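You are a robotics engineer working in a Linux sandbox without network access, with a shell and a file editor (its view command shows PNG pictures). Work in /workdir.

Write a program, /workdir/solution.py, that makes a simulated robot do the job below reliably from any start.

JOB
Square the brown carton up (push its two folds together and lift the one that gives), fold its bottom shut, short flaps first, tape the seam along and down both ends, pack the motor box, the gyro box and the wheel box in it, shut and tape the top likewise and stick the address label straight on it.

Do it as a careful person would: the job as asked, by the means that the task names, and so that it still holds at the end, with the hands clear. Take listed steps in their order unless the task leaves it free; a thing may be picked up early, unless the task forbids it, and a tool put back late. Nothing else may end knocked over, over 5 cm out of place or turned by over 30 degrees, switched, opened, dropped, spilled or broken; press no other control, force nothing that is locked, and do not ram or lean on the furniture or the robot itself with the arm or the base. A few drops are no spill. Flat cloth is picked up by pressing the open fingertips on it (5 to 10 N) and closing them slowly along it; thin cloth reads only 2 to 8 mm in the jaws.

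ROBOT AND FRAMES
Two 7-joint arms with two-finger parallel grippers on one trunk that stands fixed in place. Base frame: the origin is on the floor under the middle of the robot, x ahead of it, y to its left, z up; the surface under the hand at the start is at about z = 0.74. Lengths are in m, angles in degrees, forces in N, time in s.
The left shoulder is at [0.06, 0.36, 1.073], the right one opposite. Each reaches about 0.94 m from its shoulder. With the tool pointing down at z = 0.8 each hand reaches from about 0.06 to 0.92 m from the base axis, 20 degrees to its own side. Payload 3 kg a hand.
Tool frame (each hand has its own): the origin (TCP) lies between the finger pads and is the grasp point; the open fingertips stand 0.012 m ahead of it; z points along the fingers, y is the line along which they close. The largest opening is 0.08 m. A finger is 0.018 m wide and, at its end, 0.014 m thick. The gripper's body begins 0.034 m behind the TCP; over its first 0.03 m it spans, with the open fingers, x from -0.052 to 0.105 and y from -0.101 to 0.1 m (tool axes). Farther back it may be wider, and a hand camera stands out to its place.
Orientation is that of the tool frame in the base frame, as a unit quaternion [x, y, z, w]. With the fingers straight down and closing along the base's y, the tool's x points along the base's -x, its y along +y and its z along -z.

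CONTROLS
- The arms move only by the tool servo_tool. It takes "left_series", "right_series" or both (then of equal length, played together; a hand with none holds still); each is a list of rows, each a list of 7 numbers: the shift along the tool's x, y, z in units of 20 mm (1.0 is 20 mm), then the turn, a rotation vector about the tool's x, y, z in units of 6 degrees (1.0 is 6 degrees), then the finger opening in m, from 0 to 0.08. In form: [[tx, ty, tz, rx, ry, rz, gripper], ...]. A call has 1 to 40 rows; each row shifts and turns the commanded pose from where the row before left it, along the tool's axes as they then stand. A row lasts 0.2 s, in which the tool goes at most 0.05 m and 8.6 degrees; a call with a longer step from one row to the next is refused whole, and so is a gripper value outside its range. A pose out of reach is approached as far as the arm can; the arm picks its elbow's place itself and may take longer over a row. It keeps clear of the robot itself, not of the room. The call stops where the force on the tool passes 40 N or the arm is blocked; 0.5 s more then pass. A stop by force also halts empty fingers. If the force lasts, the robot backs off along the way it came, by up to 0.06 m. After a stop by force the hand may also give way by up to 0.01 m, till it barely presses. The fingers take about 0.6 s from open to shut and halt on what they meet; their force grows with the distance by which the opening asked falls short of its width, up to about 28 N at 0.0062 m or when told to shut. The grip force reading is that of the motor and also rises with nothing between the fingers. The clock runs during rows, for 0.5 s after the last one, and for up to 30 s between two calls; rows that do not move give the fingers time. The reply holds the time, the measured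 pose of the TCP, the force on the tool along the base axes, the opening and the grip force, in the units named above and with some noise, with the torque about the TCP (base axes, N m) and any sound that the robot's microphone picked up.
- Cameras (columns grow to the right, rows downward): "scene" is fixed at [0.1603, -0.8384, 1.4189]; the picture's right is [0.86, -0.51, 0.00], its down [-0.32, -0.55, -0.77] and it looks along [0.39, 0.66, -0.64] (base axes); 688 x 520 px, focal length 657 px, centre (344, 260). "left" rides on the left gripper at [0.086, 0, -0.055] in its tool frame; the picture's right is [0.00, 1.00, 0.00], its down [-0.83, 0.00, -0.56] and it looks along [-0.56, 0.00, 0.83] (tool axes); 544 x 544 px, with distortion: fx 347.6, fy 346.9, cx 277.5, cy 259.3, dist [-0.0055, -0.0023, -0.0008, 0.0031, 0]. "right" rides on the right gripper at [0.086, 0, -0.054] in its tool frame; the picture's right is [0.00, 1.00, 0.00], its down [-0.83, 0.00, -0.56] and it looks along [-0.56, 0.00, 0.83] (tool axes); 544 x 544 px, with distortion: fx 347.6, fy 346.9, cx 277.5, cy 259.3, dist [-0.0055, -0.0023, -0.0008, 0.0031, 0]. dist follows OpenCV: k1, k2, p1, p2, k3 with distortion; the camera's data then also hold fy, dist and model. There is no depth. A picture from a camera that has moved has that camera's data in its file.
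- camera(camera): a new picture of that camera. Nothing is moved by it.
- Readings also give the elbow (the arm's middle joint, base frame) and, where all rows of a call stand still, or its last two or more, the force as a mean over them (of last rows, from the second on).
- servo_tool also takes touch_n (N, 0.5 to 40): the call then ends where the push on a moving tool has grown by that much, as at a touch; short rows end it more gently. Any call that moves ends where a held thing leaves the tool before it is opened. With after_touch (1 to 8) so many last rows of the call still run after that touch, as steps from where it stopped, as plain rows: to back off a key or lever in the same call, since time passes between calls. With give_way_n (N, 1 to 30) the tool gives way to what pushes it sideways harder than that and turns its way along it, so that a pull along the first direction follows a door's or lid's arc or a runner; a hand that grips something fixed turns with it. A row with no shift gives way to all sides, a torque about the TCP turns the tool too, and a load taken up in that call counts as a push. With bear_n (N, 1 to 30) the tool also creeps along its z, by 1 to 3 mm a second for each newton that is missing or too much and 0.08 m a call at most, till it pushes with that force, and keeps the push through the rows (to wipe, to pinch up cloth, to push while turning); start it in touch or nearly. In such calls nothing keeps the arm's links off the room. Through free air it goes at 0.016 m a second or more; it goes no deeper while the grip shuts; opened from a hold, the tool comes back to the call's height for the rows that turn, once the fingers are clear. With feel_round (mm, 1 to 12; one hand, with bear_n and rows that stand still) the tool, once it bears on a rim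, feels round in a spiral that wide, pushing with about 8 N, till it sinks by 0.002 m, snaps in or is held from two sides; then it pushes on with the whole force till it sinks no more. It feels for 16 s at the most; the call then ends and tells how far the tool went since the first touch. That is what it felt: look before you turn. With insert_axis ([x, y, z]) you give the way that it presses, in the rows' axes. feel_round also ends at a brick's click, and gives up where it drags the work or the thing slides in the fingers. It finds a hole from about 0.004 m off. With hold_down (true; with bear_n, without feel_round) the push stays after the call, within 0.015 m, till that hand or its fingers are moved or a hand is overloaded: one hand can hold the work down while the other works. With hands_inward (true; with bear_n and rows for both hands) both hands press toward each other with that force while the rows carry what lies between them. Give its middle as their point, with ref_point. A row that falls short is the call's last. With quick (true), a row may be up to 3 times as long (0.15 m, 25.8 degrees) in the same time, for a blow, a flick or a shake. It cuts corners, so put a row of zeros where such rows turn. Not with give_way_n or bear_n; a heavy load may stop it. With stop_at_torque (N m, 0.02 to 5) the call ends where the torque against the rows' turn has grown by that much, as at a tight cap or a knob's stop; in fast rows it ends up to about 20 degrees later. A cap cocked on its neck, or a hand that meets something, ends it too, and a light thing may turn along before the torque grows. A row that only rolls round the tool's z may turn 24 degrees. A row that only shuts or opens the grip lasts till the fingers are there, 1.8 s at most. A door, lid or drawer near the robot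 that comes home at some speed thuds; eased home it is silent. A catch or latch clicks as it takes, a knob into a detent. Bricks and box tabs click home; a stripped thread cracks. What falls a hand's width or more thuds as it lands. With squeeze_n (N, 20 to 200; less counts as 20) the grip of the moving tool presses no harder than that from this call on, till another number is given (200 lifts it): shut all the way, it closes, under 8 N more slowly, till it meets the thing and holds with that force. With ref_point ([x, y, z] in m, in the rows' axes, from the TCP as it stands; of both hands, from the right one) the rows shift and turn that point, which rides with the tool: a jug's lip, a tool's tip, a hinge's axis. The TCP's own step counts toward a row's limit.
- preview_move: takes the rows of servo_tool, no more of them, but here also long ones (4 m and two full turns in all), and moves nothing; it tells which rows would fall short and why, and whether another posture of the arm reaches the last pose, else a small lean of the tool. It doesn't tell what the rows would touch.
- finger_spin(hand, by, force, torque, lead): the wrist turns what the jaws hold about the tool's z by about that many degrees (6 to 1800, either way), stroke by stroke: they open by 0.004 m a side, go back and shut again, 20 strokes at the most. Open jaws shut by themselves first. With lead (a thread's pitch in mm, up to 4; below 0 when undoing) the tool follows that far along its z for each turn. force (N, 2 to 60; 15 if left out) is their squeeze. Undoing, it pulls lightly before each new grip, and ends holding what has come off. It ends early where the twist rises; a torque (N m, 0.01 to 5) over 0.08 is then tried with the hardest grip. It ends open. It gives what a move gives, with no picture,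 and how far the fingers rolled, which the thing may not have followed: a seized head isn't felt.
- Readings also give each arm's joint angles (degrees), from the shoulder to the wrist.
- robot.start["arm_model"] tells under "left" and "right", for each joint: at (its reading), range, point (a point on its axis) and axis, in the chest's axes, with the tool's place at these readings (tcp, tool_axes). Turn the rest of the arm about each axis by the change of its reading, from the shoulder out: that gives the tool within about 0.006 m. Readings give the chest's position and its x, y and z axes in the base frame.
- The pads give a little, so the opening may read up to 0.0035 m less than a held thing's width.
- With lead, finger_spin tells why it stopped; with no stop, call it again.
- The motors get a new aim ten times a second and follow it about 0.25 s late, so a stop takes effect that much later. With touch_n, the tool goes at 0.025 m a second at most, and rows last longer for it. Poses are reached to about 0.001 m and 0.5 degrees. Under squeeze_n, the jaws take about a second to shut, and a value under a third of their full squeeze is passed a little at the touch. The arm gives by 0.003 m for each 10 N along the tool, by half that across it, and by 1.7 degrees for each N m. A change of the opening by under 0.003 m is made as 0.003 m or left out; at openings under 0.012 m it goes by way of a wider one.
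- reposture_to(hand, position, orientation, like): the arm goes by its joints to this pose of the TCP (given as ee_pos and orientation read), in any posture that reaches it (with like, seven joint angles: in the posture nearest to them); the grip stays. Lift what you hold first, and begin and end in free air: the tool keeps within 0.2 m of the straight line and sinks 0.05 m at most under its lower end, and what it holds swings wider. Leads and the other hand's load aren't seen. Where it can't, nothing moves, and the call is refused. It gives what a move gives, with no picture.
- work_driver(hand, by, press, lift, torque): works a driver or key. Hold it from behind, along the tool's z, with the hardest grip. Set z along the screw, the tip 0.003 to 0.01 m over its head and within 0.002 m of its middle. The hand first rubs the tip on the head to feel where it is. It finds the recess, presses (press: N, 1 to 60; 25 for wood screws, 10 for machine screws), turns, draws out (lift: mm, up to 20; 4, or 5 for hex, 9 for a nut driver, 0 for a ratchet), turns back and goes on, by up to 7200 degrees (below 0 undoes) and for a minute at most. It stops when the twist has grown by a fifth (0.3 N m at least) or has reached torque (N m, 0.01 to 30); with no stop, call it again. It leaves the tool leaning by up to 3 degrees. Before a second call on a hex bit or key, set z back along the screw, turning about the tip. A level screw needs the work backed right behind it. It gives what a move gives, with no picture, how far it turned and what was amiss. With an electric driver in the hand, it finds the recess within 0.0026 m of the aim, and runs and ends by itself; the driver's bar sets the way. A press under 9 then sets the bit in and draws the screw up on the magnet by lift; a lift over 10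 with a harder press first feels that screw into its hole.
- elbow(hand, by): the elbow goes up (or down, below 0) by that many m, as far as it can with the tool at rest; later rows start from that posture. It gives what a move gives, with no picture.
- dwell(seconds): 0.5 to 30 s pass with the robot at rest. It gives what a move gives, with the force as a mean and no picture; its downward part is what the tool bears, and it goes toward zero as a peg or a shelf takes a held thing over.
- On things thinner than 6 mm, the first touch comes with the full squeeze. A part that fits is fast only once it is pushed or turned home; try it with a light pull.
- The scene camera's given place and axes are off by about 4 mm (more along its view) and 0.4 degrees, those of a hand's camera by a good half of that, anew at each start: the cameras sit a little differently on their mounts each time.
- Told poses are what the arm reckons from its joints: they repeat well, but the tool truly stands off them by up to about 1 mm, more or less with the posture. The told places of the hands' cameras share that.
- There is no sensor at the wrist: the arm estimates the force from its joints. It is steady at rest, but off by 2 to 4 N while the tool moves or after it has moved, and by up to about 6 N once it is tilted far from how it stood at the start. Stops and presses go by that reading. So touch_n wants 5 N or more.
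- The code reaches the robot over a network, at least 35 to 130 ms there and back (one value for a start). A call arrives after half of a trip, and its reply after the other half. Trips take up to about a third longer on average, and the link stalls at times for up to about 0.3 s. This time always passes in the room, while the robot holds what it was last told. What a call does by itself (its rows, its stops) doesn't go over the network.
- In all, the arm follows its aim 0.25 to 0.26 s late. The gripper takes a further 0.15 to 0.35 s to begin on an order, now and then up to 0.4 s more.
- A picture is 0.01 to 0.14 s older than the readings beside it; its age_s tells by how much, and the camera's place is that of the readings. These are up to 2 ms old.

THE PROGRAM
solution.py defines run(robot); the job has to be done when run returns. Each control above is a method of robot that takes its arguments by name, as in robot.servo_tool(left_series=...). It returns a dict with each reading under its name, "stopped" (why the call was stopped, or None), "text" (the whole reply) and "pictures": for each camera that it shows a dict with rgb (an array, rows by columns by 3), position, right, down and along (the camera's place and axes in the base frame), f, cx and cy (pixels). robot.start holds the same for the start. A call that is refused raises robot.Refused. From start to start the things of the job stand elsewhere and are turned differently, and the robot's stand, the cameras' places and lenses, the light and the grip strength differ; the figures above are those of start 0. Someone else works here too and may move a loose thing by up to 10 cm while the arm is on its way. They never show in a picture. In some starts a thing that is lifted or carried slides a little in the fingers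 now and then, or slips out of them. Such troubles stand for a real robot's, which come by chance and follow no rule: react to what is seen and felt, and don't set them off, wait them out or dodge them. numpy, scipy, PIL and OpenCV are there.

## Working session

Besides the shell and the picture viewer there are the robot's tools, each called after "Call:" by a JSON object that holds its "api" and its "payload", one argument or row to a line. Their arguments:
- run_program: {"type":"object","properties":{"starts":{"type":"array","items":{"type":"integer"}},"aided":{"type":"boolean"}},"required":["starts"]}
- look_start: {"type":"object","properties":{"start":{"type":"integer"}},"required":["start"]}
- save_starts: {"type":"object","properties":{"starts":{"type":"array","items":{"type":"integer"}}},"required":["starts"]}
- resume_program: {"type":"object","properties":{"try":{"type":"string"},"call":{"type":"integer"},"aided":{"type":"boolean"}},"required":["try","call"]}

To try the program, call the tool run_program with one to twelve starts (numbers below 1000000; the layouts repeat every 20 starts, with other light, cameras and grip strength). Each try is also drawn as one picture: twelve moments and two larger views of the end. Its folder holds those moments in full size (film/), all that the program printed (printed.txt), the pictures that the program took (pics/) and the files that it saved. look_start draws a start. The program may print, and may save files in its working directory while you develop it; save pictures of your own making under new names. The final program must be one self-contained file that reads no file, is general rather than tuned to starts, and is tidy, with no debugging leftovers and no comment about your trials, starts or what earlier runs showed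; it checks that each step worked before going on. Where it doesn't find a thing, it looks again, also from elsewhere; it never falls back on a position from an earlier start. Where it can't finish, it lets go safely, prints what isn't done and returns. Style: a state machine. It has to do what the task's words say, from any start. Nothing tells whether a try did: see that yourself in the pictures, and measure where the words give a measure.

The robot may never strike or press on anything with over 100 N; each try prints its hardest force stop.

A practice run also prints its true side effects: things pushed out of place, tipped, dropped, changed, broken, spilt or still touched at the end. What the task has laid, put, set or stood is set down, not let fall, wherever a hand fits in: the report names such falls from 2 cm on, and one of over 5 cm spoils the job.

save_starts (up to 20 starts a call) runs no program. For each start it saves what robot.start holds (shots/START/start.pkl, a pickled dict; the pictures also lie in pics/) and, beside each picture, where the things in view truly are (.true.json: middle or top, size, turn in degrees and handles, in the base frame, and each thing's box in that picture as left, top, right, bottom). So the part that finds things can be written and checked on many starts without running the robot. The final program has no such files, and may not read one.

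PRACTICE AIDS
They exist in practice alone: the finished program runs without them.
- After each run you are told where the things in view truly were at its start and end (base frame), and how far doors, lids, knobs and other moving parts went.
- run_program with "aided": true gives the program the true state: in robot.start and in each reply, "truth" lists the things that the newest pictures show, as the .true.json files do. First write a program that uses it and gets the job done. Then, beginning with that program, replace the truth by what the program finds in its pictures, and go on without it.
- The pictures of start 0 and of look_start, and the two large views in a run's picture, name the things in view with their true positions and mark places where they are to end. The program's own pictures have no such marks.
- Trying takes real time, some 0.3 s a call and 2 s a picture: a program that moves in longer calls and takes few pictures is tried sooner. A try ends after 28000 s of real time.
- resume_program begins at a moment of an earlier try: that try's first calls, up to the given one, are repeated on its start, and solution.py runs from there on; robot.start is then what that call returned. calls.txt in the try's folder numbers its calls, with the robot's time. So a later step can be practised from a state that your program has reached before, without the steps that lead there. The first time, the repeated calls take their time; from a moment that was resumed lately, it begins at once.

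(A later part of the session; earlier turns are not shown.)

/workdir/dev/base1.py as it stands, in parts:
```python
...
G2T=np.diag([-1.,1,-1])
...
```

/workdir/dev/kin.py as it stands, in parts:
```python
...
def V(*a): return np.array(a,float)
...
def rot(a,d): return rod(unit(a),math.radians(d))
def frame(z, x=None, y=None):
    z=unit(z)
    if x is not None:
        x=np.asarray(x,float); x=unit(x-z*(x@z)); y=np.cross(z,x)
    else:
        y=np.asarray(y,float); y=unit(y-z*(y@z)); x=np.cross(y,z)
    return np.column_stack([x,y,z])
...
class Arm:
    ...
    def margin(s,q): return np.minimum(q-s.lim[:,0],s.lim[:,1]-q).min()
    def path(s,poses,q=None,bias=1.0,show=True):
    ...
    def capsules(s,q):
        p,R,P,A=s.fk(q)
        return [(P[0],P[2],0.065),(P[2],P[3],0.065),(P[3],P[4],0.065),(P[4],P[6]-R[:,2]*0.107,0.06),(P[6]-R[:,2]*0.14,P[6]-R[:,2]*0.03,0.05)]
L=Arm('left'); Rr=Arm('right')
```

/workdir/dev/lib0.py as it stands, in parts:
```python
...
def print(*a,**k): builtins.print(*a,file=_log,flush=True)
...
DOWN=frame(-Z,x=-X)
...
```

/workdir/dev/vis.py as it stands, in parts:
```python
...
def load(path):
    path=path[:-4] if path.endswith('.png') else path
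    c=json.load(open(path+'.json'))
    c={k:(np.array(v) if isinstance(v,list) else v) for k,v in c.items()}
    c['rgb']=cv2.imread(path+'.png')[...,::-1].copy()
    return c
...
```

View /workdir/tmp/m.png

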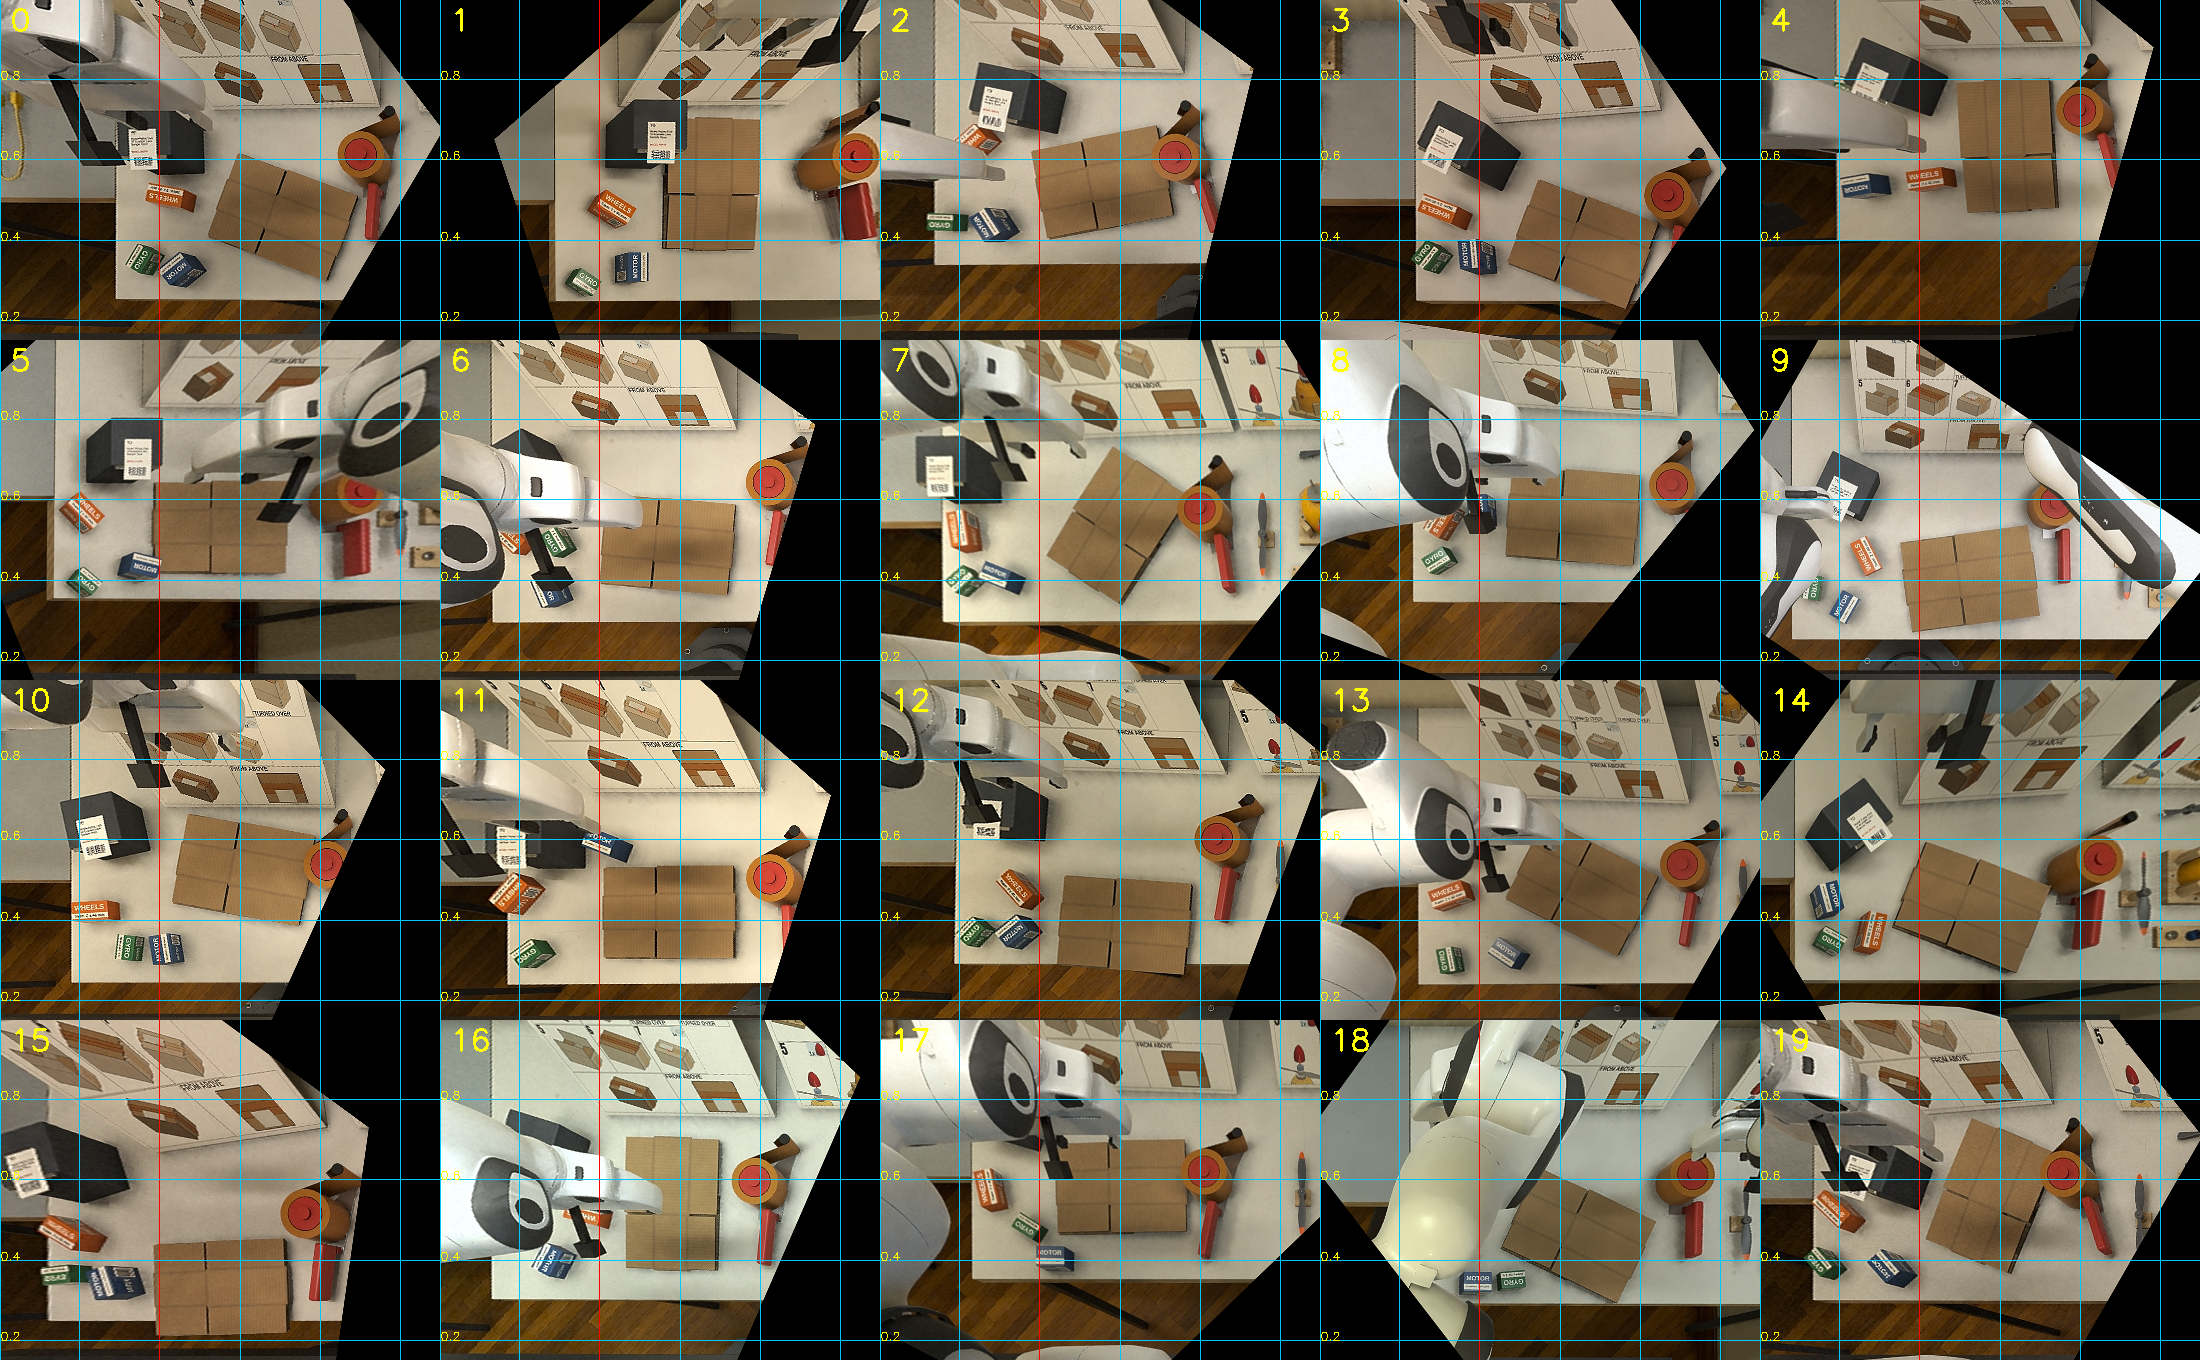

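```bash
cd /workdir; for r in 015 016 017 018; do echo == $r; cut -c1-175 runs/${r}_start6/log.txt; done; tail -12 dev/e10.py | head -0; sed -n '/^def run/,$p' dev/e10.py; sed -n '/^def run/,$p' dev/e11.py
```

```text
== 015
   STOP stopped in row 5 (left hand): the force on the tool changed by as much as was asked; the commanded pose now li
table t=6 l[0.5081 -0.0003 0.7530] F[1.5 -0.9 1.4] M[0.17 0.12 0.22] g40.2| r[0.4757 -0.3643 0.7566] F[-1.2 -1.1 -0.6] M[0.31 -0.11 -0.16] g40.2|
table t=6 l[0.5082 -0.0004 0.7529] F[1.4 -0.9 1.3] M[0.16 0.13 0.20] g40.2| r[0.4757 -0.3643 0.7566] F[-1.2 -0.9 -0.6] M[0.30 -0.12 -0.16] g40.2|
push t=9 l[0.5099 0.0066 0.7530] F[1.6 14.6 3.9] M[0.32 -0.05 -0.02] g40.2| r[0.4788 -0.3385 0.7568] F[-2.9 -19.7 0.0] M[-0.22 -0.47 -0.11] g40.2|
a=50 t=14 l[0.5094 0.0035 0.7530] F[1.2 7.1 1.8] M[0.30 -0.05 0.10] g40.2| r[0.4826 -0.2932 0.8573] F[-1.9 -7.9 4.8] M[0.13 -0.37 -0.25] g40.2|
   truth lw=51.6 rw=51.6 | C [0.499, -0.102, 0.742] yaw -95.0 tilt 0
B 0.03765955718860028 0.0498951077541811 49.74580361810025
a=60 t=16 l[0.5076 0.0011 0.7594] F[0.9 3.6 1.5] M[-0.17 0.18 0.10] g40.2| r[0.4826 -0.2825 0.8668] F[-1.0 -5.5 -0.1] M[0.01 -0.08 -0.18] g40.2|
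   truth lw=58.5 rw=58.5 | C [0.498, -0.105, 0.742] yaw -95.0 tilt 0
a=70 t=18 l[0.5089 0.0032 0.7641] F[1.6 8.7 4.1] M[-0.47 0.03 0.04] g40.2| r[0.4842 -0.2719 0.8771] F[-1.2 -8.8 -0.7] M[0.10 -0.12 -0.09] g40.2|
   truth lw=64 rw=64 | C [0.499, -0.108, 0.743] yaw -95.0 tilt 1
a=80 t=19 l[0.5092 0.0037 0.7686] F[1.3 9.6 6.3] M[-0.64 0.22 0.02] g40.2| r[0.4852 -0.2604 0.8838] F[-2.4 -10.5 1.4] M[0.02 -0.24 -0.38] g40.2|
   truth lw=76.7 rw=76.7 | C [0.498, -0.122, 0.742] yaw -95.0 tilt 0
a=90 t=21 l[0.5100 0.0054 0.7695] F[2.9 14.6 7.1] M[-0.95 0.20 0.04] g40.2| r[0.4866 -0.2486 0.8874] F[-2.1 -13.5 4.9] M[0.33 -0.24 -0.29] g40.2|
   truth lw=86.1 rw=86.1 | C [0.497, -0.132, 0.742] yaw -95.0 tilt 0
a=98 t=22 l[0.5096 0.0051 0.7676] F[1.6 13.8 4.9] M[-1.04 0.09 0.01] g40.2| r[0.4877 -0.2387 0.8875] F[-3.3 -12.8 7.4] M[0.15 -0.14 -0.07] g40.2|
   truth lw=97.2 rw=97.2 | C [0.496, -0.148, 0.742] yaw -95.0 tilt 0
== mark half call 17
over t=26 l[0.5023 -0.0762 0.9009] F[0.9 -0.3 1.8] M[-0.05 0.15 0.14] g49.9| r[0.4879 -0.2347 0.8869] F[-1.3 -2.1 7.5] M[0.25 -0.33 -0.25] g40.2|
   truth rw=98.9 lw=98.9
press t=27 l[0.5019 -0.0762 0.8926] F[-0.7 1.7 7.4] M[0.09 0.15 0.20] g49.9| r[0.4879 -0.2350 0.8869] F[-0.9 -3.2 6.5] M[0.25 -0.31 -0.27] g40.2|
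right off t=29 l[0.5018 -0.0769 0.8928] F[-0.4 0.1 7.7] M[0.05 0.12 0.19] g49.9| r[0.4810 -0.2942 0.9232] F[-1.5 -0.4 -0.8] M[-0.10 0.08 -0.07] g40.2|
   truth lw=98.5 rw=98.5
a=105 t=30 l[0.5033 -0.0592 0.8889] F[-1.5 0.0 8.1] M[0.12 -0.05 0.05] g49.9|
   truth lw=106.2 rw=106.2
a=120 t=32 l[0.5065 -0.0266 0.8741] F[0.1 -1.4 2.9] M[0.16 0.08 0.23] g49.9|
   truth lw=121.6 rw=121.6
a=140 t=34 l[0.5063 -0.0259 0.8429] F[-0.1 -0.1 2.0] M[-0.02 0.01 0.14] g49.9|
   truth lw=133.7 rw=133.7
a=150 t=36 l[0.5062 -0.0257 0.8229] F[0.6 -0.4 1.7] M[0.00 0.14 0.16] g49.9|
   truth lw=117 rw=117
a=140 t=38 l[0.5064 -0.0255 0.8426] F[0.6 0.0 1.3] M[0.01 0.07 0.02] g49.9|
   truth lw=107 rw=107
a=120 t=40 l[0.5061 -0.0260 0.8730] F[0.3 0.5 1.1] M[-0.06 0.02 -0.03] g49.9|
   truth lw=102.8 rw=102.8
a=100 t=42 l[0.5026 -0.0701 0.8884] F[0.5 1.1 1.2] M[-0.19 0.01 0.02] g49.9|
   truth lw=97.9 rw=97.9
a=90 t=44 l[0.5001 -0.0933 0.8909] F[1.7 0.7 1.8] M[-0.21 0.08 0.15] g49.9|
   truth lw=81.6 rw=81.6 | C [0.488, -0.24, 0.742] yaw -95.0 tilt 0
off t=45 l[0.5002 -0.0934 0.9409] F[1.1 -0.5 1.4] M[0.12 0.08 -0.10] g49.9|
   truth lw=81.6 rw=81.6 | C [0.488, -0.24, 0.742] yaw -95.0 tilt 0
== mark square call 43
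== 016
resumed /workdir/runs/015_start6/ck_half.pkl
over t=26 l[0.5018 -0.0765 0.9010] F[1.3 -0.1 1.4] M[-0.04 0.22 0.16] g49.9| r[0.4880 -0.2354 0.8868] F[-1.4 -2.2 7.0] M[0.42 -0.27 -0.28] g40.2|
   truth rw=98.8 lw=98.8
press t=27 l[0.5019 -0.0764 0.8927] F[-1.2 1.6 6.7] M[0.04 0.01 0.15] g49.9| r[0.4880 -0.2351 0.8868] F[-0.8 -2.6 6.6] M[0.39 -0.26 -0.27] g40.2|
right off t=29 l[0.5020 -0.0769 0.8928] F[-1.0 0.6 7.1] M[0.04 0.08 0.14] g49.9| r[0.4810 -0.2942 0.9235] F[-1.4 0.3 -0.3] M[-0.07 0.09 -0.08] g40.2|
   truth lw=98.7 rw=98.7
a=120 t=31 l[0.5063 -0.0264 0.8738] F[1.0 1.0 3.3] M[-0.05 0.01 0.16] g49.9|
   truth lw=121.9 rw=121.9
a=145 t=34 l[0.5102 0.0170 0.8330] F[-0.4 0.0 1.9] M[-0.04 -0.11 0.07] g49.9|
   truth lw=119.1 rw=119.1
a=120 t=36 l[0.5065 -0.0257 0.8727] F[0.9 -0.1 1.7] M[-0.04 0.21 0.06] g49.9|
   truth lw=107.9 rw=107.9
a=90 t=38 l[0.5008 -0.0943 0.8936] F[1.7 -1.4 6.8] M[0.17 0.22 0.11] g49.9|
   truth lw=94.7 rw=94.7
off t=40 l[0.5003 -0.0933 0.9405] F[2.0 -0.1 -0.5] M[-0.09 0.19 0.07] g49.9|
   truth lw=78.8 rw=78.8 | C [0.492, -0.19, 0.742] yaw -94.0 tilt 0
== mark square call 35
   truth lw=78.8 rw=78.8 | C [0.492, -0.19, 0.742] yaw -94.0 tilt 0
beside t=49 l[0.5000 -0.0697 0.8450] F[0.5 3.1 -0.7] M[-0.19 0.05 0.01] g30.0| r[0.4812 -0.3373 0.8448] F[-1.2 -0.4 -0.6] M[0.13 0.28 -0.22] g30.0|
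squeeze t=50 l[0.4990 -0.0893 0.8453] F[-0.7 12.9 3.1] M[0.01 0.25 -0.11] g30.0| r[0.4838 -0.3167 0.8465] F[-0.7 -9.5 2.0] M[0.47 -0.31 -0.38] g30.4|
   truth lw=88.8 rw=88.8 | C [0.492, -0.201, 0.742] yaw -94.0 tilt 0
lifted t=53 l[0.4999 -0.0895 0.9239] F[-0.6 13.2 -2.4] M[-0.40 -0.08 -0.07] g30.0| r[0.4826 -0.3165 0.9247] F[-1.2 -9.7 -2.2] M[0.18 0.21 -0.33] g30.0|
turned t=57 l[0.5346 -0.0918 0.8898] F[-0.6 12.0 -0.4] M[-0.16 -0.09 0.35] g30.0| r[0.5175 -0.3187 0.8913] F[-2.8 -11.3 -0.9] M[0.33 0.23 -0.54] g30.0|
   truth lw=91.2 rw=91.2 | C [0.422, -0.198, 0.889] yaw -95.0 tilt 89
down t=59 l[0.5353 -0.0920 0.8520] F[0.9 11.5 1.7] M[-0.30 0.16 0.24] g30.0| r[0.5180 -0.3189 0.8528] F[-1.8 -9.1 3.2] M[0.47 0.27 -0.29] g30.0|
   truth ftf=1.1 lw=91.2 rw=91.2 | C [0.423, -0.198, 0.853] yaw -95.0 tilt 90
off t=62 l[0.5361 -0.0433 1.0004] F[-0.4 -0.6 -1.9] M[-0.16 0.07 0.07] g30.0| r[0.5134 -0.3692 1.0003] F[-2.7 -1.5 -2.3] M[0.40 0.50 -0.65] g30.0|
   truth ftf=1.4 lw=89.6 rw=89.6 | C [0.421, -0.197, 0.853] yaw -94.0 tilt 90
== mark stood call 55
== 017
resumed /workdir/runs/015_start6/ck_half.pkl
over t=26 l[0.5126 0.0594 0.9673] F[0.8 0.2 1.3] M[-0.04 0.16 0.10] g49.9| r[0.4880 -0.2350 0.8868] F[-1.2 -2.2 6.6] M[0.18 -0.13 -0.16] g40.2|
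   truth rw=99 lw=99
a=110 t=28 r[0.4902 -0.2099 0.8809] F[0.2 1.2 8.0] M[0.25 -0.13 0.02] g40.2|
   truth rw=110.1 lw=110.1 | C [0.496, -0.148, 0.742] yaw -95.0 tilt 0
a=120 t=30 r[0.4912 -0.1884 0.8691] F[-1.4 -0.9 4.3] M[0.11 -0.17 -0.12] g40.2|
   truth rw=121.6 lw=121.6
a=130 t=32 r[0.4919 -0.1688 0.8542] F[-0.4 -2.3 1.7] M[0.17 -0.01 -0.19] g40.2|
   truth rw=130.9 lw=130.9
a=115 t=33 r[0.4898 -0.1994 0.8728] F[-0.2 -0.7 -0.4] M[0.12 0.23 -0.28] g40.2|
   truth rw=111.6 lw=111.6
a=100 t=35 r[0.4871 -0.2325 0.8832] F[-1.7 1.1 0.7] M[-0.08 0.15 -0.27] g40.2|
   truth rw=93.5 lw=93.5
a=90 t=37 r[0.4841 -0.2560 0.8853] F[-0.9 -0.4 -1.1] M[0.10 0.09 -0.14] g40.2|
   truth rw=83 lw=83
off t=39 r[0.4827 -0.2758 0.9358] F[-0.5 -0.2 -1.5] M[0.15 -0.05 -0.30] g40.2|
   truth lw=76.6 rw=76.6 | C [0.496, -0.129, 0.742] yaw -95.0 tilt 0
== mark square call 36
   truth lw=76.6 rw=76.6 | C [0.496, -0.129, 0.742] yaw -95.0 tilt 0
beside t=48 l[0.5068 -0.0116 0.8441] F[-0.4 3.3 -0.7] M[-0.26 0.13 0.17] g30.0| r[0.4830 -0.2782 0.8445] F[-1.2 -1.3 -0.7] M[0.11 -0.09 -0.15] g30.0|
squeeze t=49 l[0.5053 -0.0290 0.8444] F[0.4 17.5 3.7] M[0.00 0.21 -0.27] g29.6| r[0.4858 -0.2589 0.8460] F[0.0 -12.6 -0.5] M[0.54 -0.15 -0.61] g30.4|
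   truth lw=82.3 rw=82.3 | C [0.496, -0.13, 0.742] yaw -94.0 tilt 0
lifted t=52 l[0.5053 -0.0314 0.9238] F[1.5 11.1 -1.7] M[-0.30 0.00 0.05] g30.0| r[0.4847 -0.2579 0.9248] F[-1.3 -9.9 -3.8] M[0.37 0.13 -0.34] g30.0|
turned t=56 l[0.5408 -0.0345 0.8894] F[0.1 13.1 0.7] M[-0.06 -0.03 0.19] g30.0| r[0.5196 -0.2608 0.8911] F[-2.4 -12.3 -0.5] M[0.54 0.33 -0.28] g30.0|
   truth lw=90.6 rw=90.6 | C [0.426, -0.137, 0.888] yaw -96.0 tilt 89
down t=58 l[0.5414 -0.0339 0.8508] F[-1.5 12.4 1.6] M[-0.19 -0.07 0.46] g30.0| r[0.5203 -0.2603 0.8528] F[-1.9 -10.6 3.5] M[0.64 0.23 -0.68] g30.0|
   truth ftf=1 lw=91 rw=91 | C [0.427, -0.137, 0.853] yaw -96.0 tilt 90
off t=61 l[0.5432 0.0145 0.9996] F[0.7 2.5 1.3] M[0.03 0.02 0.09] g30.0| r[0.5137 -0.3102 1.0007] F[-1.2 -1.8 -3.0] M[0.56 0.20 -0.57] g30.0|
   truth ftf=1 lw=87.6 rw=87.6 | C [0.425, -0.134, 0.853] yaw -95.0 tilt 90
== mark stood call 56
pinch t=70 r[0.4231 -0.1369 0.9488] F[0.4 0.6 0.8] M[-0.26 0.03 -0.01] g3.1|
turned t=74 r[0.5185 -0.2397 0.9638] F[-0.8 -0.1 -1.4] M[-0.26 -0.11 -0.12] g3.1|
   truth fbf=-1.6 ftf=1 lw=75.8 rw=75.8 | C [0.515, -0.241, 0.868] yaw 0.0 tilt 92
   truth ftf=0.9 lw=75.4 rw=75.4 | C [0.515, -0.239, 0.853] yaw 0.0 tilt 90
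== mark turned call 69
== 018
resumed /workdir/runs/017_start6/ck_square.pkl
   truth lw=76.6 rw=76.6 | C [0.496, -0.129, 0.742] yaw -95.0 tilt 0
a=90 t=50 r[0.4903 -0.1946 0.8945] F[-1.6 -1.7 5.2] M[-0.06 -0.06 -0.03] g49.9|
   truth rw=89.7 lw=89.7 | C [0.496, -0.128, 0.742] yaw -95.0 tilt 0
a=120 t=52 r[0.4963 -0.1263 0.8761] F[-0.8 0.1 4.1] M[-0.05 -0.06 -0.07] g49.9|
   truth rw=120.2 lw=120.2 | C [0.496, -0.128, 0.742] yaw -95.0 tilt 0
   STOP stopped in row 11 (right hand): the force on the tool passed its limit at 46 N (the readings are from after th
a=150 t=55 r[0.5026 -0.0889 0.8547] F[-0.4 1.0 3.9] M[-0.34 -0.06 -0.07] g49.9|
   truth rw=135 lw=135 | C [0.5, -0.119, 0.742] yaw -95.0 tilt 0
   STOP stopped in row 2 (right hand): the force on the tool passed its limit at 40 N (the readings are from after the
a=90 t=56 r[0.5053 -0.0855 0.8546] F[-2.9 -1.6 5.2] M[-0.14 -0.19 -0.11] g49.9|
   truth rw=135 lw=135 | C [0.502, -0.116, 0.742] yaw -95.0 tilt 0
   truth lw=87.1 rw=87.1 | C [0.502, -0.115, 0.742] yaw -95.0 tilt 0
beside t=65 l[0.5139 0.0131 0.8456] F[-0.4 4.1 -2.2] M[-0.46 0.05 0.07] g30.0| r[0.4905 -0.2515 0.8453] F[-1.7 -0.8 0.2] M[0.05 0.10 -0.17] g30.0|
squeeze t=67 l[0.5134 -0.0056 0.8454] F[1.0 13.6 -1.6] M[-0.41 -0.02 0.09] g30.0| r[0.4921 -0.2323 0.8448] F[-2.5 -11.6 -0.5] M[0.01 -0.12 -0.15] g30.0|
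   truth lw=89.3 rw=89.3 | C [0.503, -0.117, 0.742] yaw -95.0 tilt 0
lifted t=69 l[0.5131 -0.0057 0.9247] F[0.0 11.8 -0.6] M[-0.14 -0.12 0.11] g30.0| r[0.4914 -0.2324 0.9252] F[-1.8 -9.8 -2.0] M[0.17 -0.05 -0.49] g30.0|
turned t=74 l[0.5482 -0.0092 0.8912] F[-0.7 10.9 0.8] M[-0.05 -0.08 0.40] g30.0| r[0.5266 -0.2356 0.8909] F[-2.4 -11.5 -1.8] M[0.60 0.21 -0.43] g30.0|
   truth lw=89.1 rw=89.1 | C [0.435, -0.111, 0.891] yaw -95.0 tilt 90
down t=76 l[0.5472 -0.0097 0.8573] F[-7.0 15.5 10.1] M[0.41 -0.52 0.52] g30.0| r[0.5264 -0.2363 0.8540] F[-2.8 -15.4 0.4] M[0.66 0.15 -0.55] g30.0|
   truth ftf=0.8 lw=88.4 rw=88.4 | C [0.434, -0.111, 0.856] yaw -95.0 tilt 90
   OFF left [-0.0057 -0.014   0.0066] ["left joints allow a turn about the tool's z of: [350.0, -30.0]", "right joints allow a turn about the tool's z of: [50.0, -290.0]"]
off t=79 l[0.5503 0.0403 1.0038] F[0.4 3.3 -0.8] M[-0.17 0.03 0.25] g30.0| r[0.5214 -0.2842 1.0025] F[-1.6 -0.3 -2.1] M[0.48 0.39 -0.61] g30.0|
   truth lw=87.8 rw=87.8 | C [0.433, -0.11, 0.853] yaw -95.0 tilt 90
== mark stood call 69
   truth lw=87.8 rw=87.8 | C [0.433, -0.11, 0.853] yaw -95.0 tilt 90
in t=87 l[0.5122 -0.0021 0.9321] F[1.7 4.1 -0.4] M[-0.13 0.06 0.13] g79.2| r[0.4911 -0.2358 0.9309] F[0.4 -5.3 -0.9] M[-0.04 -0.19 -0.12] g79.6|
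   truth ftf=1.1 lbf=48.3 lw=88.8 rbf=38 rw=88.8 | C [0.433, -0.105, 0.854] yaw -94.0 tilt 90
deep 90 t=89 l[0.5117 -0.0053 0.9044] F[2.6 0.9 4.6] M[-0.43 0.33 0.13] g80.0| r[0.4916 -0.2323 0.9034] F[0.3 3.3 7.1] M[0.40 0.03 0.20] g80.0|
   truth btf=0.7 ftf=0.8 lbf=76.8 lw=88.8 rbf=70.4 rw=88.8 | C [0.433, -0.104, 0.853] yaw -94.0 tilt 90
up t=90 l[0.5116 -0.0040 0.9472] F[2.4 -0.9 0.4] M[-0.11 0.13 -0.13] g79.6| r[0.4907 -0.2345 0.9465] F[-0.9 0.0 -2.2] M[-0.06 0.00 -0.13] g80.0|
   truth ftf=1 lbf=37.5 lw=88.3 rbf=33.3 rw=88.3 | C [0.433, -0.107, 0.853] yaw -93.0 tilt 90
deep 120 t=93 l[0.5122 -0.0038 0.8914] F[0.3 0.9 2.6] M[-0.32 0.02 0.17] g79.6| r[0.4922 -0.2330 0.8967] F[-1.5 2.8 16.3] M[0.85 -0.16 -0.02] g80.0|
   truth btf=1.2 lbf=95.6 lw=87.6 rbf=56.2 rw=87.6 | C [0.436, -0.083, 0.853] yaw -94.0 tilt 90
up t=95 l[0.5113 -0.0034 0.9475] F[1.2 1.1 0.0] M[-0.21 0.10 0.09] g79.6| r[0.4903 -0.2347 0.9469] F[-1.4 1.4 -2.2] M[0.00 0.06 -0.35] g80.0|
   truth ftf=1.1 lbf=47.7 lw=87 rbf=33.3 rw=87 | C [0.435, -0.092, 0.853] yaw -93.0 tilt 90
deep 145 t=98 l[0.5115 -0.0034 0.8757] F[1.5 -0.7 3.0] M[-0.12 0.02 0.13] g79.6| r[0.4941 -0.2330 0.8902] F[-2.8 0.0 31.8] M[1.69 -0.27 0.14] g80.0|
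   truth btf=2.7 ftf=-1 lbf=110.3 lw=87 rbf=55.4 rw=87 | C [0.439, -0.077, 0.853] yaw -94.0 tilt 90
up t=100 l[0.5112 -0.0028 0.9469] F[0.4 0.3 0.5] M[-0.16 -0.06 0.17] g79.6| r[0.4914 -0.2348 0.9463] F[-1.4 0.7 -1.0] M[-0.05 -0.04 -0.20] g80.0|
   truth btf=1.3 lbf=55.8 lw=87 rbf=33.3 rw=87 | C [0.437, -0.078, 0.853] yaw -94.0 tilt 90
   truth lbf=55.8 lw=87 rbf=33.3 rw=87 | C [0.437, -0.078, 0.853] yaw -94.0 tilt 90
== mark shorts call 99
def run(robot):
    b=boot(robot)
    overbend(b,130); mark(b,'square')
    T=cart(b); ex=rot(Z,T['C']['yaw'])@X
    c=(V(*T['C']['centre'])+V(*T['C back wall']['centre']))/2
    b.moves({'left':[(c-ex*0.2+0.25*Z,DOWN,None)],'right':[(c+ex*0.2+0.25*Z,DOWN,None)]})
    T=tip_over(b,c,-ex,0.0985,0.035*Z,0.08,0.1115-0.071); mark(b,'stood')
    # pinch the near flap, turn the seam along x
    ex=rot(Z,T['C']['yaw'])@X; ey=np.cross(Z,ex); c=(V(*T['C']['centre'])+V(*T['C back wall']['centre']))/2
    goal=V(0.52,-0.17,0); turn=-(T['C']['yaw']+0)
    def at(c,ex,dz,g):
        ey=np.cross(Z,ex); return (V(c[0],c[1],0.963-0.016+dz)-ey*0.06925,frame(-Z,y=-ey),g)
    b.moves({'left':[(V(0.5,0.2,1.1),DOWN,0.08)],'right':[(V(0.5,-0.35,1.1),DOWN,0.03),at(c,ex,0.08,0.03),at(c,ex,0,0.03)]})
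    b.fingers('right',0); b.show('pinch','r')
    b.moves({'right':[at(c,ex,0.015,0)]+[at(c+(goal-c)*k/6,rot(Z,turn*k/6)@ex,0.015,0) for k in range(1,7)]}); b.show('turned','r'); cart(b)
    b.moves({'right':[at(goal,X,0,0)]},step=0.005); b.fingers('right',0.03); b.moves({'right':[at(goal,X,0.1,0.03)]}); cart(b); mark(b,'turned')
def run(robot):
    b=boot(robot)
    press_top(b,150)
    c,ex,T=pose_of(b)
    b.moves({'left':[(c-ex*0.2+0.25*Z,DOWN,None)],'right':[(c+ex*0.2+0.25*Z,DOWN,None)]})
    T=tip_over(b,c,-ex,0.0985,0.035*Z,0.08,0.113-0.071); mark(b,'stood')
    c,ex,T=pose_of(b)
    shorts(b,c,ex,[90,120,145],0.8945); cart(b); mark(b,'shorts')
```

```bash
cd /workdir; cat > tmp/k1.py <<'E'
import sys; sys.path.insert(0,'dev')
from kin import *
sin=lambda d:math.sin(math.radians(d)); cos=lambda d:math.cos(math.radians(d))
def seg(a,b,c,d):
    t=np.linspace(0,1,15)[:,None]; A=a+(b-a)*t; B=c+(d-c)*t
    return np.linalg.norm(A[:,None]-B[None],axis=2).min()
def clear(ql,qr): return min(seg(a,b,c,d)-r-s for a,b,r in L.capsules(ql) for c,d,s in Rr.capsules(qr))
ROLLER=V(0.194,-0.033,0.0); G2T=np.diag([-1.,1,-1])
def gun_at(c,a,m):
    u=-Z*cos(a)+m*sin(a); v=-Z*sin(a)-m*cos(a); G=np.column_stack([u,v,np.cross(u,v)]); return c-G@ROLLER,G@G2T
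for cx,cy,psi in [(0.51,-0.25,0),(0.51,-0.25,7),(0.51,-0.17,10),(0.51,-0.17,16),(0.51,-0.1,15),(0.51,-0.1,23),(0.56,-0.2,0),(0.56,-0.2,10)]:
  for dz in (0,-0.064):
    c=V(cx,cy,0); ex=rot(Z,psi)@X; ey=np.cross(Z,ex)
    def sh(h,u,z):
        inw=ex if h=='l' else -ex; R=frame(-Z*cos(18)+inw*sin(18),x=ey if h=='l' else -ey); sg=np.sign(R[:,1]@inw)
        return c+Z*(0.8945+dz+z)+inw*(u-0.095)-R@V(0,0.0275*sg,0.012),R
    st=[(-0.015,0.09),(0.032,0.04),(0.026,-0.03)]
    ql=L.path([(V(0.45,0,1.1),DOWN)]+[sh('l',*k) for k in st],show=False)[1:]; qr=Rr.path([(V(0.5,-0.36,1.1),DOWN)]+[sh('r',*k) for k in st],show=False)[1:]
    s='shorts '+' '.join('%5.2f(%d,%d)'%(clear(a[0],b[0]),L.margin(a[0]) if a[1] else -1,Rr.margin(b[0]) if b[1] else -1) for a,b in zip(ql,qr))
    top=c+Z*(0.902+dz); qh=L.path([(V(0.45,0,1.1),DOWN),(top-ex*0.07+0.012*Z,frame(-Z,x=-ex))],show=False)[-1][0]
    qg=Rr.path([(V(0.5,-0.36,1.1),DOWN),gun_at(top+ex*0.11-0.055*Z,20,-ex),gun_at(top+0.0235*ex,30,-ex),gun_at(top-0.1*ex,-47,-ex),gun_at(top-0.108*ex-0.055*Z,-47,-ex)],show=False)[1:]
    s+=' | hold %.2f %.2f'%(clear(qh,qg[0][0]),clear(qh,qg[1][0]))+' j4 '+' '.join('%d'%(q[3] if ok else -1) for q,ok in qg)
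    print(cx,cy,psi,dz,s)
E
python3 tmp/k1.py
```

```text
0.51 -0.25 0 0 shorts  0.00(73,74)  0.00(66,64)  0.04(60,63) | hold 0.07 0.08 j4 94 108 -1 -1
0.51 -0.25 0 -0.064 shorts  0.04(67,70)  0.03(60,62)  0.06(53,64) | hold 0.08 0.09 j4 91 107 172 170
0.51 -0.25 7 0 shorts -0.01(69,74) -0.01(63,64)  0.03(57,64) | hold 0.05 0.06 j4 88 103 166 166
0.51 -0.25 7 -0.064 shorts  0.02(64,70)  0.02(57,63)  0.05(50,64) | hold 0.06 0.07 j4 85 101 165 163
0.51 -0.17 10 0 shorts -0.01(65,70) -0.00(67,70)  0.03(66,68) | hold 0.07 0.08 j4 87 102 169 169
0.51 -0.17 10 -0.064 shorts  0.02(63,66)  0.02(66,68)  0.05(59,61) | hold 0.08 0.08 j4 84 101 168 166
0.51 -0.17 16 0 shorts -0.03(70,69) -0.01(70,71)  0.02(65,67) | hold 0.05 0.06 j4 81 97 163 163
0.51 -0.17 16 -0.064 shorts  0.01(68,65)  0.01(65,69)  0.04(58,61) | hold 0.05 0.07 j4 79 96 162 160
0.51 -0.1 15 0 shorts -0.01(54,63) -0.00(55,69)  0.02(55,63) | hold 0.07 0.08 j4 80 97 167 167
0.51 -0.1 15 -0.064 shorts  0.02(53,60)  0.02(55,64)  0.04(57,56) | hold 0.08 0.09 j4 77 95 165 163
0.51 -0.1 23 0 shorts -0.04(61,62) -0.02(60,69)  0.01(60,62) | hold 0.05 0.06 j4 71 90 159 159
0.51 -0.1 23 -0.064 shorts -0.01(59,59)  0.00(60,64)  0.03(61,56) | hold 0.05 0.07 j4 68 88 158 157
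0.56 -0.2 0 0 shorts -0.00(69,63) -0.00(69,69)  0.02(63,62) | hold 0.08 0.09 j4 81 98 168 168
0.56 -0.2 0 -0.064 shorts  0.02(67,59)  0.02(63,64)  0.04(55,56) | hold 0.09 0.10 j4 79 97 167 165
0.56 -0.2 10 0 shorts -0.05(72,61) -0.02(65,68)  0.00(59,61) | hold 0.05 0.06 j4 70 89 159 159
0.56 -0.2 10 -0.064 shorts -0.01(67,58)  0.00(60,63)  0.03(53,55) | hold 0.05 0.07 j4 67 88 158 156
```

```bash
cd /workdir; cut -c1-175 runs/019_start6/log.txt; sed -n '/^def run/,$p' dev/e12.py; grep -A8 -m1 'long 50' runs/020_start6/log.txt | cut -c1-175
```

```text
resumed /workdir/runs/018_start6/ck_stood.pkl
   truth lw=87.8 rw=87.8 | C [0.433, -0.11, 0.853] yaw -95.0 tilt 90
in t=87 l[0.5111 -0.0166 0.9352] F[1.8 1.9 1.2] M[-0.21 0.16 0.12] g79.6| r[0.4923 -0.2224 0.9345] F[0.2 -4.5 0.2] M[0.24 -0.07 -0.22] g79.6|
   truth btf=0.8 ftf=1.3 lbf=51.3 lw=88.7 rbf=36.6 rw=88.7 | C [0.434, -0.097, 0.854] yaw -94.0 tilt 90
flat t=90 l[0.5107 -0.0164 0.8846] F[0.9 0.3 2.9] M[-0.26 0.21 0.12] g80.0| r[0.4926 -0.2208 0.8855] F[1.0 3.2 6.0] M[0.50 -0.01 0.05] g80.0|
   truth btf=0.7 ftf=1.3 lbf=99.2 lw=88.8 rbf=109.2 rw=88.8 | C [0.434, -0.096, 0.853] yaw -95.0 tilt 90
deep t=92 l[0.5116 -0.0101 0.8686] F[0.4 -2.3 1.7] M[-0.25 -0.03 0.11] g80.0| r[0.4919 -0.2271 0.8695] F[0.5 2.6 4.5] M[0.25 0.09 0.07] g80.0|
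   truth btf=0.8 ftf=1.2 lbf=118.3 lw=88.8 rbf=149.7 rw=88.8 | C [0.434, -0.096, 0.853] yaw -95.0 tilt 90
deep t=93 l[0.5115 -0.0006 0.8564] F[-0.6 -2.3 0.7] M[-0.22 -0.08 0.28] g80.0| r[0.4911 -0.2362 0.8587] F[0.4 4.9 5.0] M[0.02 0.25 0.01] g80.0|
   truth btf=0.7 ftf=1.3 lbf=143.2 lw=89.4 rbf=167.5 rw=89.4 | C [0.433, -0.103, 0.854] yaw -94.0 tilt 90
up t=102 l[0.5110 -0.0140 0.9419] F[0.6 1.4 -0.7] M[-0.22 0.14 0.04] g79.6| r[0.4914 -0.2243 0.9415] F[-0.6 0.5 -0.7] M[0.01 -0.05 -0.20] g80.0|
   truth btf=0.8 ftf=1.2 lbf=84.8 lw=89.1 rbf=99.3 rw=89.1 | C [0.433, -0.106, 0.853] yaw -94.0 tilt 90
== mark shorts call 91
   truth btf=0.8 lbf=84.8 lw=89.1 rbf=99.3 rw=89.1 | C [0.433, -0.106, 0.853] yaw -94.0 tilt 90
pinch t=110 r[0.4316 -0.1060 0.9493] F[-0.6 0.6 0.9] M[-0.23 -0.10 -0.06] g3.1|
== mark turned call 101
   truth ftf=1.1 lbf=84.7 lw=87.1 rbf=99.2 rw=87.1 | C [0.519, -0.239, 0.853] yaw 0.0 tilt 90
long 10 t=124 l[0.5224 -0.0950 0.9576] F[0.0 5.2 0.8] M[-0.11 0.17 0.08] g59.7| r[0.5217 -0.2451 0.9569] F[-1.3 -6.5 0.1] M[0.25 -0.21 -0.13] g60.1|
   truth bbf=10 btf=0.8 fbf=9.4 ftf=1.1 lbf=84.9 lw=87.7 rbf=99.2 rw=87.7 | C [0.52, -0.239, 0.853] yaw 0.0 tilt 90
long 20 t=125 l[0.5225 -0.1034 0.9559] F[-0.6 6.6 1.1] M[0.05 0.18 0.03] g59.7| r[0.5223 -0.2370 0.9557] F[1.0 -9.0 0.9] M[0.05 -0.22 -0.19] g60.1|
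   truth bbf=19.6 btf=0.9 fbf=18.3 ftf=1.1 lbf=85.3 lw=88.2 rbf=99.2 rw=88.2 | C [0.521, -0.239, 0.853] yaw 0.0 tilt 90
long 30 t=127 l[0.5222 -0.1108 0.9526] F[-0.3 6.8 0.4] M[0.00 0.18 0.08] g59.7| r[0.5227 -0.2289 0.9525] F[0.1 -8.7 1.7] M[0.09 -0.21 -0.19] g60.1|
   truth bbf=28.4 btf=1.1 fbf=27.7 ftf=1.1 lbf=85.8 lw=88.6 rbf=99.2 | C [0.521, -0.239, 0.853] yaw 0.0 tilt 90
long 40 t=128 l[0.5220 -0.1189 0.9481] F[-0.8 6.5 1.5] M[-0.06 0.24 0.00] g59.7| r[0.5228 -0.2219 0.9483] F[0.0 -8.5 2.1] M[0.06 -0.13 -0.05] g60.1|
   truth bbf=38.6 btf=1.1 fbf=37.2 ftf=1.1 lbf=86.7 lw=88.7 rbf=99.2 | C [0.521, -0.239, 0.853] yaw 0.0 tilt 90
long 50 t=130 l[0.5228 -0.1253 0.9435] F[0.6 8.2 1.4] M[-0.19 0.12 0.02] g59.7| r[0.5227 -0.2149 0.9426] F[0.7 -8.1 2.0] M[0.16 -0.33 0.01] g60.1|
   truth bbf=46.9 btf=1.1 fbf=47.4 ftf=1.1 lbf=87.9 lw=88.2 rbf=99.2 | C [0.521, -0.239, 0.853] yaw 0.0 tilt 90
def run(robot):
    b=boot(robot)
    c,ex,T=pose_of(b)
    shorts(b,c,ex,[(0.026,-0.025),(0.016,-0.036)],0.8945); mark(b,'shorts')
    c,ex,T=pose_of(b)
    turn(b,c,ex,V(0.52,-0.17,0),-T['C']['yaw'],0.9655); mark(b,'turned')
    c,ex,T=pose_of(b)
    longs(b,c,ex,0.8985)
long 50 t=124 l[0.5227 -0.1255 0.9437] F[-0.4 5.4 1.9] M[0.06 0.10 0.05] g59.7| r[0.5223 -0.2144 0.9428] F[-0.1 -8.5 2.4] M[0.17 -0.18 -0.11] g60.1|
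   truth bbf=48.4 btf=0.9 fbf=46.1 ftf=1 lbf=87.7 lw=88.3 rbf=99.2 rw=88.3 | C [0.52, -0.237, 0.853] yaw 0.0 tilt 90
long 75 t=127 l[0.5232 -0.1369 0.9270] F[0.5 6.0 5.3] M[-0.19 0.22 0.16] g59.7| r[0.5222 -0.2032 0.9257] F[-3.4 -6.8 5.1] M[0.23 -0.19 -0.09] g60.1|
   truth bbf=69.3 btf=0.7 fbf=69.3 ftf=1.2 lbf=88.9 lw=88.1 rbf=99.2 | C [0.52, -0.237, 0.853] yaw 0.0 tilt 90
long 93 t=129 l[0.5235 -0.1385 0.9147] F[-2.2 12.7 10.4] M[-1.13 0.24 0.11] g59.7| r[0.5224 -0.2017 0.9135] F[-3.1 -11.7 11.9] M[0.66 0.12 0.17] g60.1|
   truth bbf=88.7 fbf=90.4 ftf=1.6 lbf=90 lw=88.1 rbf=99.2 | C [0.52, -0.238, 0.853] yaw 0.0 tilt 90
   truth bbf=44.6 fbf=45.6 ftf=1.5 lbf=88 lw=88 rbf=99.2 rw=88 | C [0.52, -0.238, 0.853] yaw 0.0 tilt 90
== mark creased call 119
   truth bbf=44.6 fbf=45.6 ftf=1.5 lbf=88 lw=88 rbf=99.2 rw=88 | C [0.52, -0.238, 0.853] yaw 0.0 tilt 90
```

```bash
cd /workdir; ls runs/023_start6 runs/023_start6/pics | head -30; python3 - <<'E'
import json,glob,pickle
d=json.load(open('shots/5/pics/000_scene.true.json')); d=d if isinstance(d,list) else d.get('things',d)
for t in d:
    if any(k in t['name'] for k in('leaflet','gun','feeder','label','motor')) or t['name'] in('brown carton','brown carton back wall','brown carton back bottom flap'): print({k:v for k,v in t.items() if k!='box'})
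zs=set()
for f in glob.glob('shots/*/pics/*.true.json'):
    d=json.load(open(f)); d=d if isinstance(d,list) else d.get('things',d)
    for t in d: zs.add((t['name'],t['centre'][2],tuple(t.get('size',()))))
print(sorted(z for z in zs if 'carton ' not in z[0] or 'leaf' in z[0]))
s=pickle.load(open('shots/5/start.pkl','rb')); print(s.keys()); print({k:v for k,v in s['pictures']['left'].items() if k!='rgb'})
for k in range(20):
    s=pickle.load(open(f'shots/{k}/start.pkl','rb')); print(k,s['left_ee_pos'],s['right_ee_pos'],s['left_orientation'],s['chest position'],end=' | ' if k%2==0 else '\n')
E
```

```text
runs/023_start6:
calls.txt
ck_down.pkl
film
film.png
log.txt
pics
printed.txt
solution.py

runs/023_start6/pics:
196_scene.json
196_scene.png
197_left.json
197_left.png
198_right.json
198_right.png
206_scene.json
206_scene.png
207_right.json
207_right.png
212_scene.json
212_scene.png
213_left.json
213_left.png
214_right.json
214_right.png
{'name': 'brown carton', 'centre': [0.524, -0.072, 0.742], 'size': [0.19, 0.089, 0.004], 'yaw': -90.0, 'tilt': 0, 'foot_top_z': [0.74, 0.743]}
{'name': 'motor box', 'centre': [0.421, 0.07, 0.758], 'size': [0.068, 0.048, 0.036], 'yaw': 76.0, 'tilt': 0, 'foot_top_z': [0.74, 0.776]}
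{'name': 'address label', 'centre': [0.647, 0.13, 0.815], 'size': [0.06, 0.09, 0.0], 'yaw': -90.0, 'tilt': 0, 'foot_top_z': [0.814, 0.816]}
{'name': 'brown carton back wall', 'centre': [0.524, -0.207, 0.75], 'moves': 'turns', 'axis': [-1.0, 0.0, 0.0], 'pivot': [0.524, -0.302, 0.748], 'now': 178.0, 'shut_open': [90.0, 0.0]}
{'name': 'red tape gun', 'centre': [0.553, -0.426, 0.769], 'size': [0.307, 0.125, 0.058], 'yaw': 2.0, 'tilt': 0, 'foot_top_z': [0.74, 0.798], 'handles': [[0.46, -0.446, 0.769]]}
{'name': 'carton leaflet', 'centre': [0.918, -0.16, 0.873], 'size': [0.42, 0.193, 0.265], 'yaw': -90.0, 'tilt': 0, 'foot_top_z': [0.74, 1.005]}
{'name': 'brown carton back bottom flap', 'centre': [0.445, -0.207, 0.75], 'handles': [[0.419, -0.238, 0.75]], 'moves': 'turns', 'axis': [0.0, -1.0, 0.0], 'pivot': [0.479, -0.207, 0.75], 'now': 0.0, 'shut_open': [90.0, 0.0]}
{'name': 'label feeder', 'centre': [0.685, 0.13, 0.777], 'size': [0.12, 0.118, 0.075], 'yaw': -90.0, 'tilt': 0, 'foot_top_z': [0.74, 0.815]}Traceback (most recent call last):
  File "<stdin>", line 8, in <module>
KeyError: 'centre'
```

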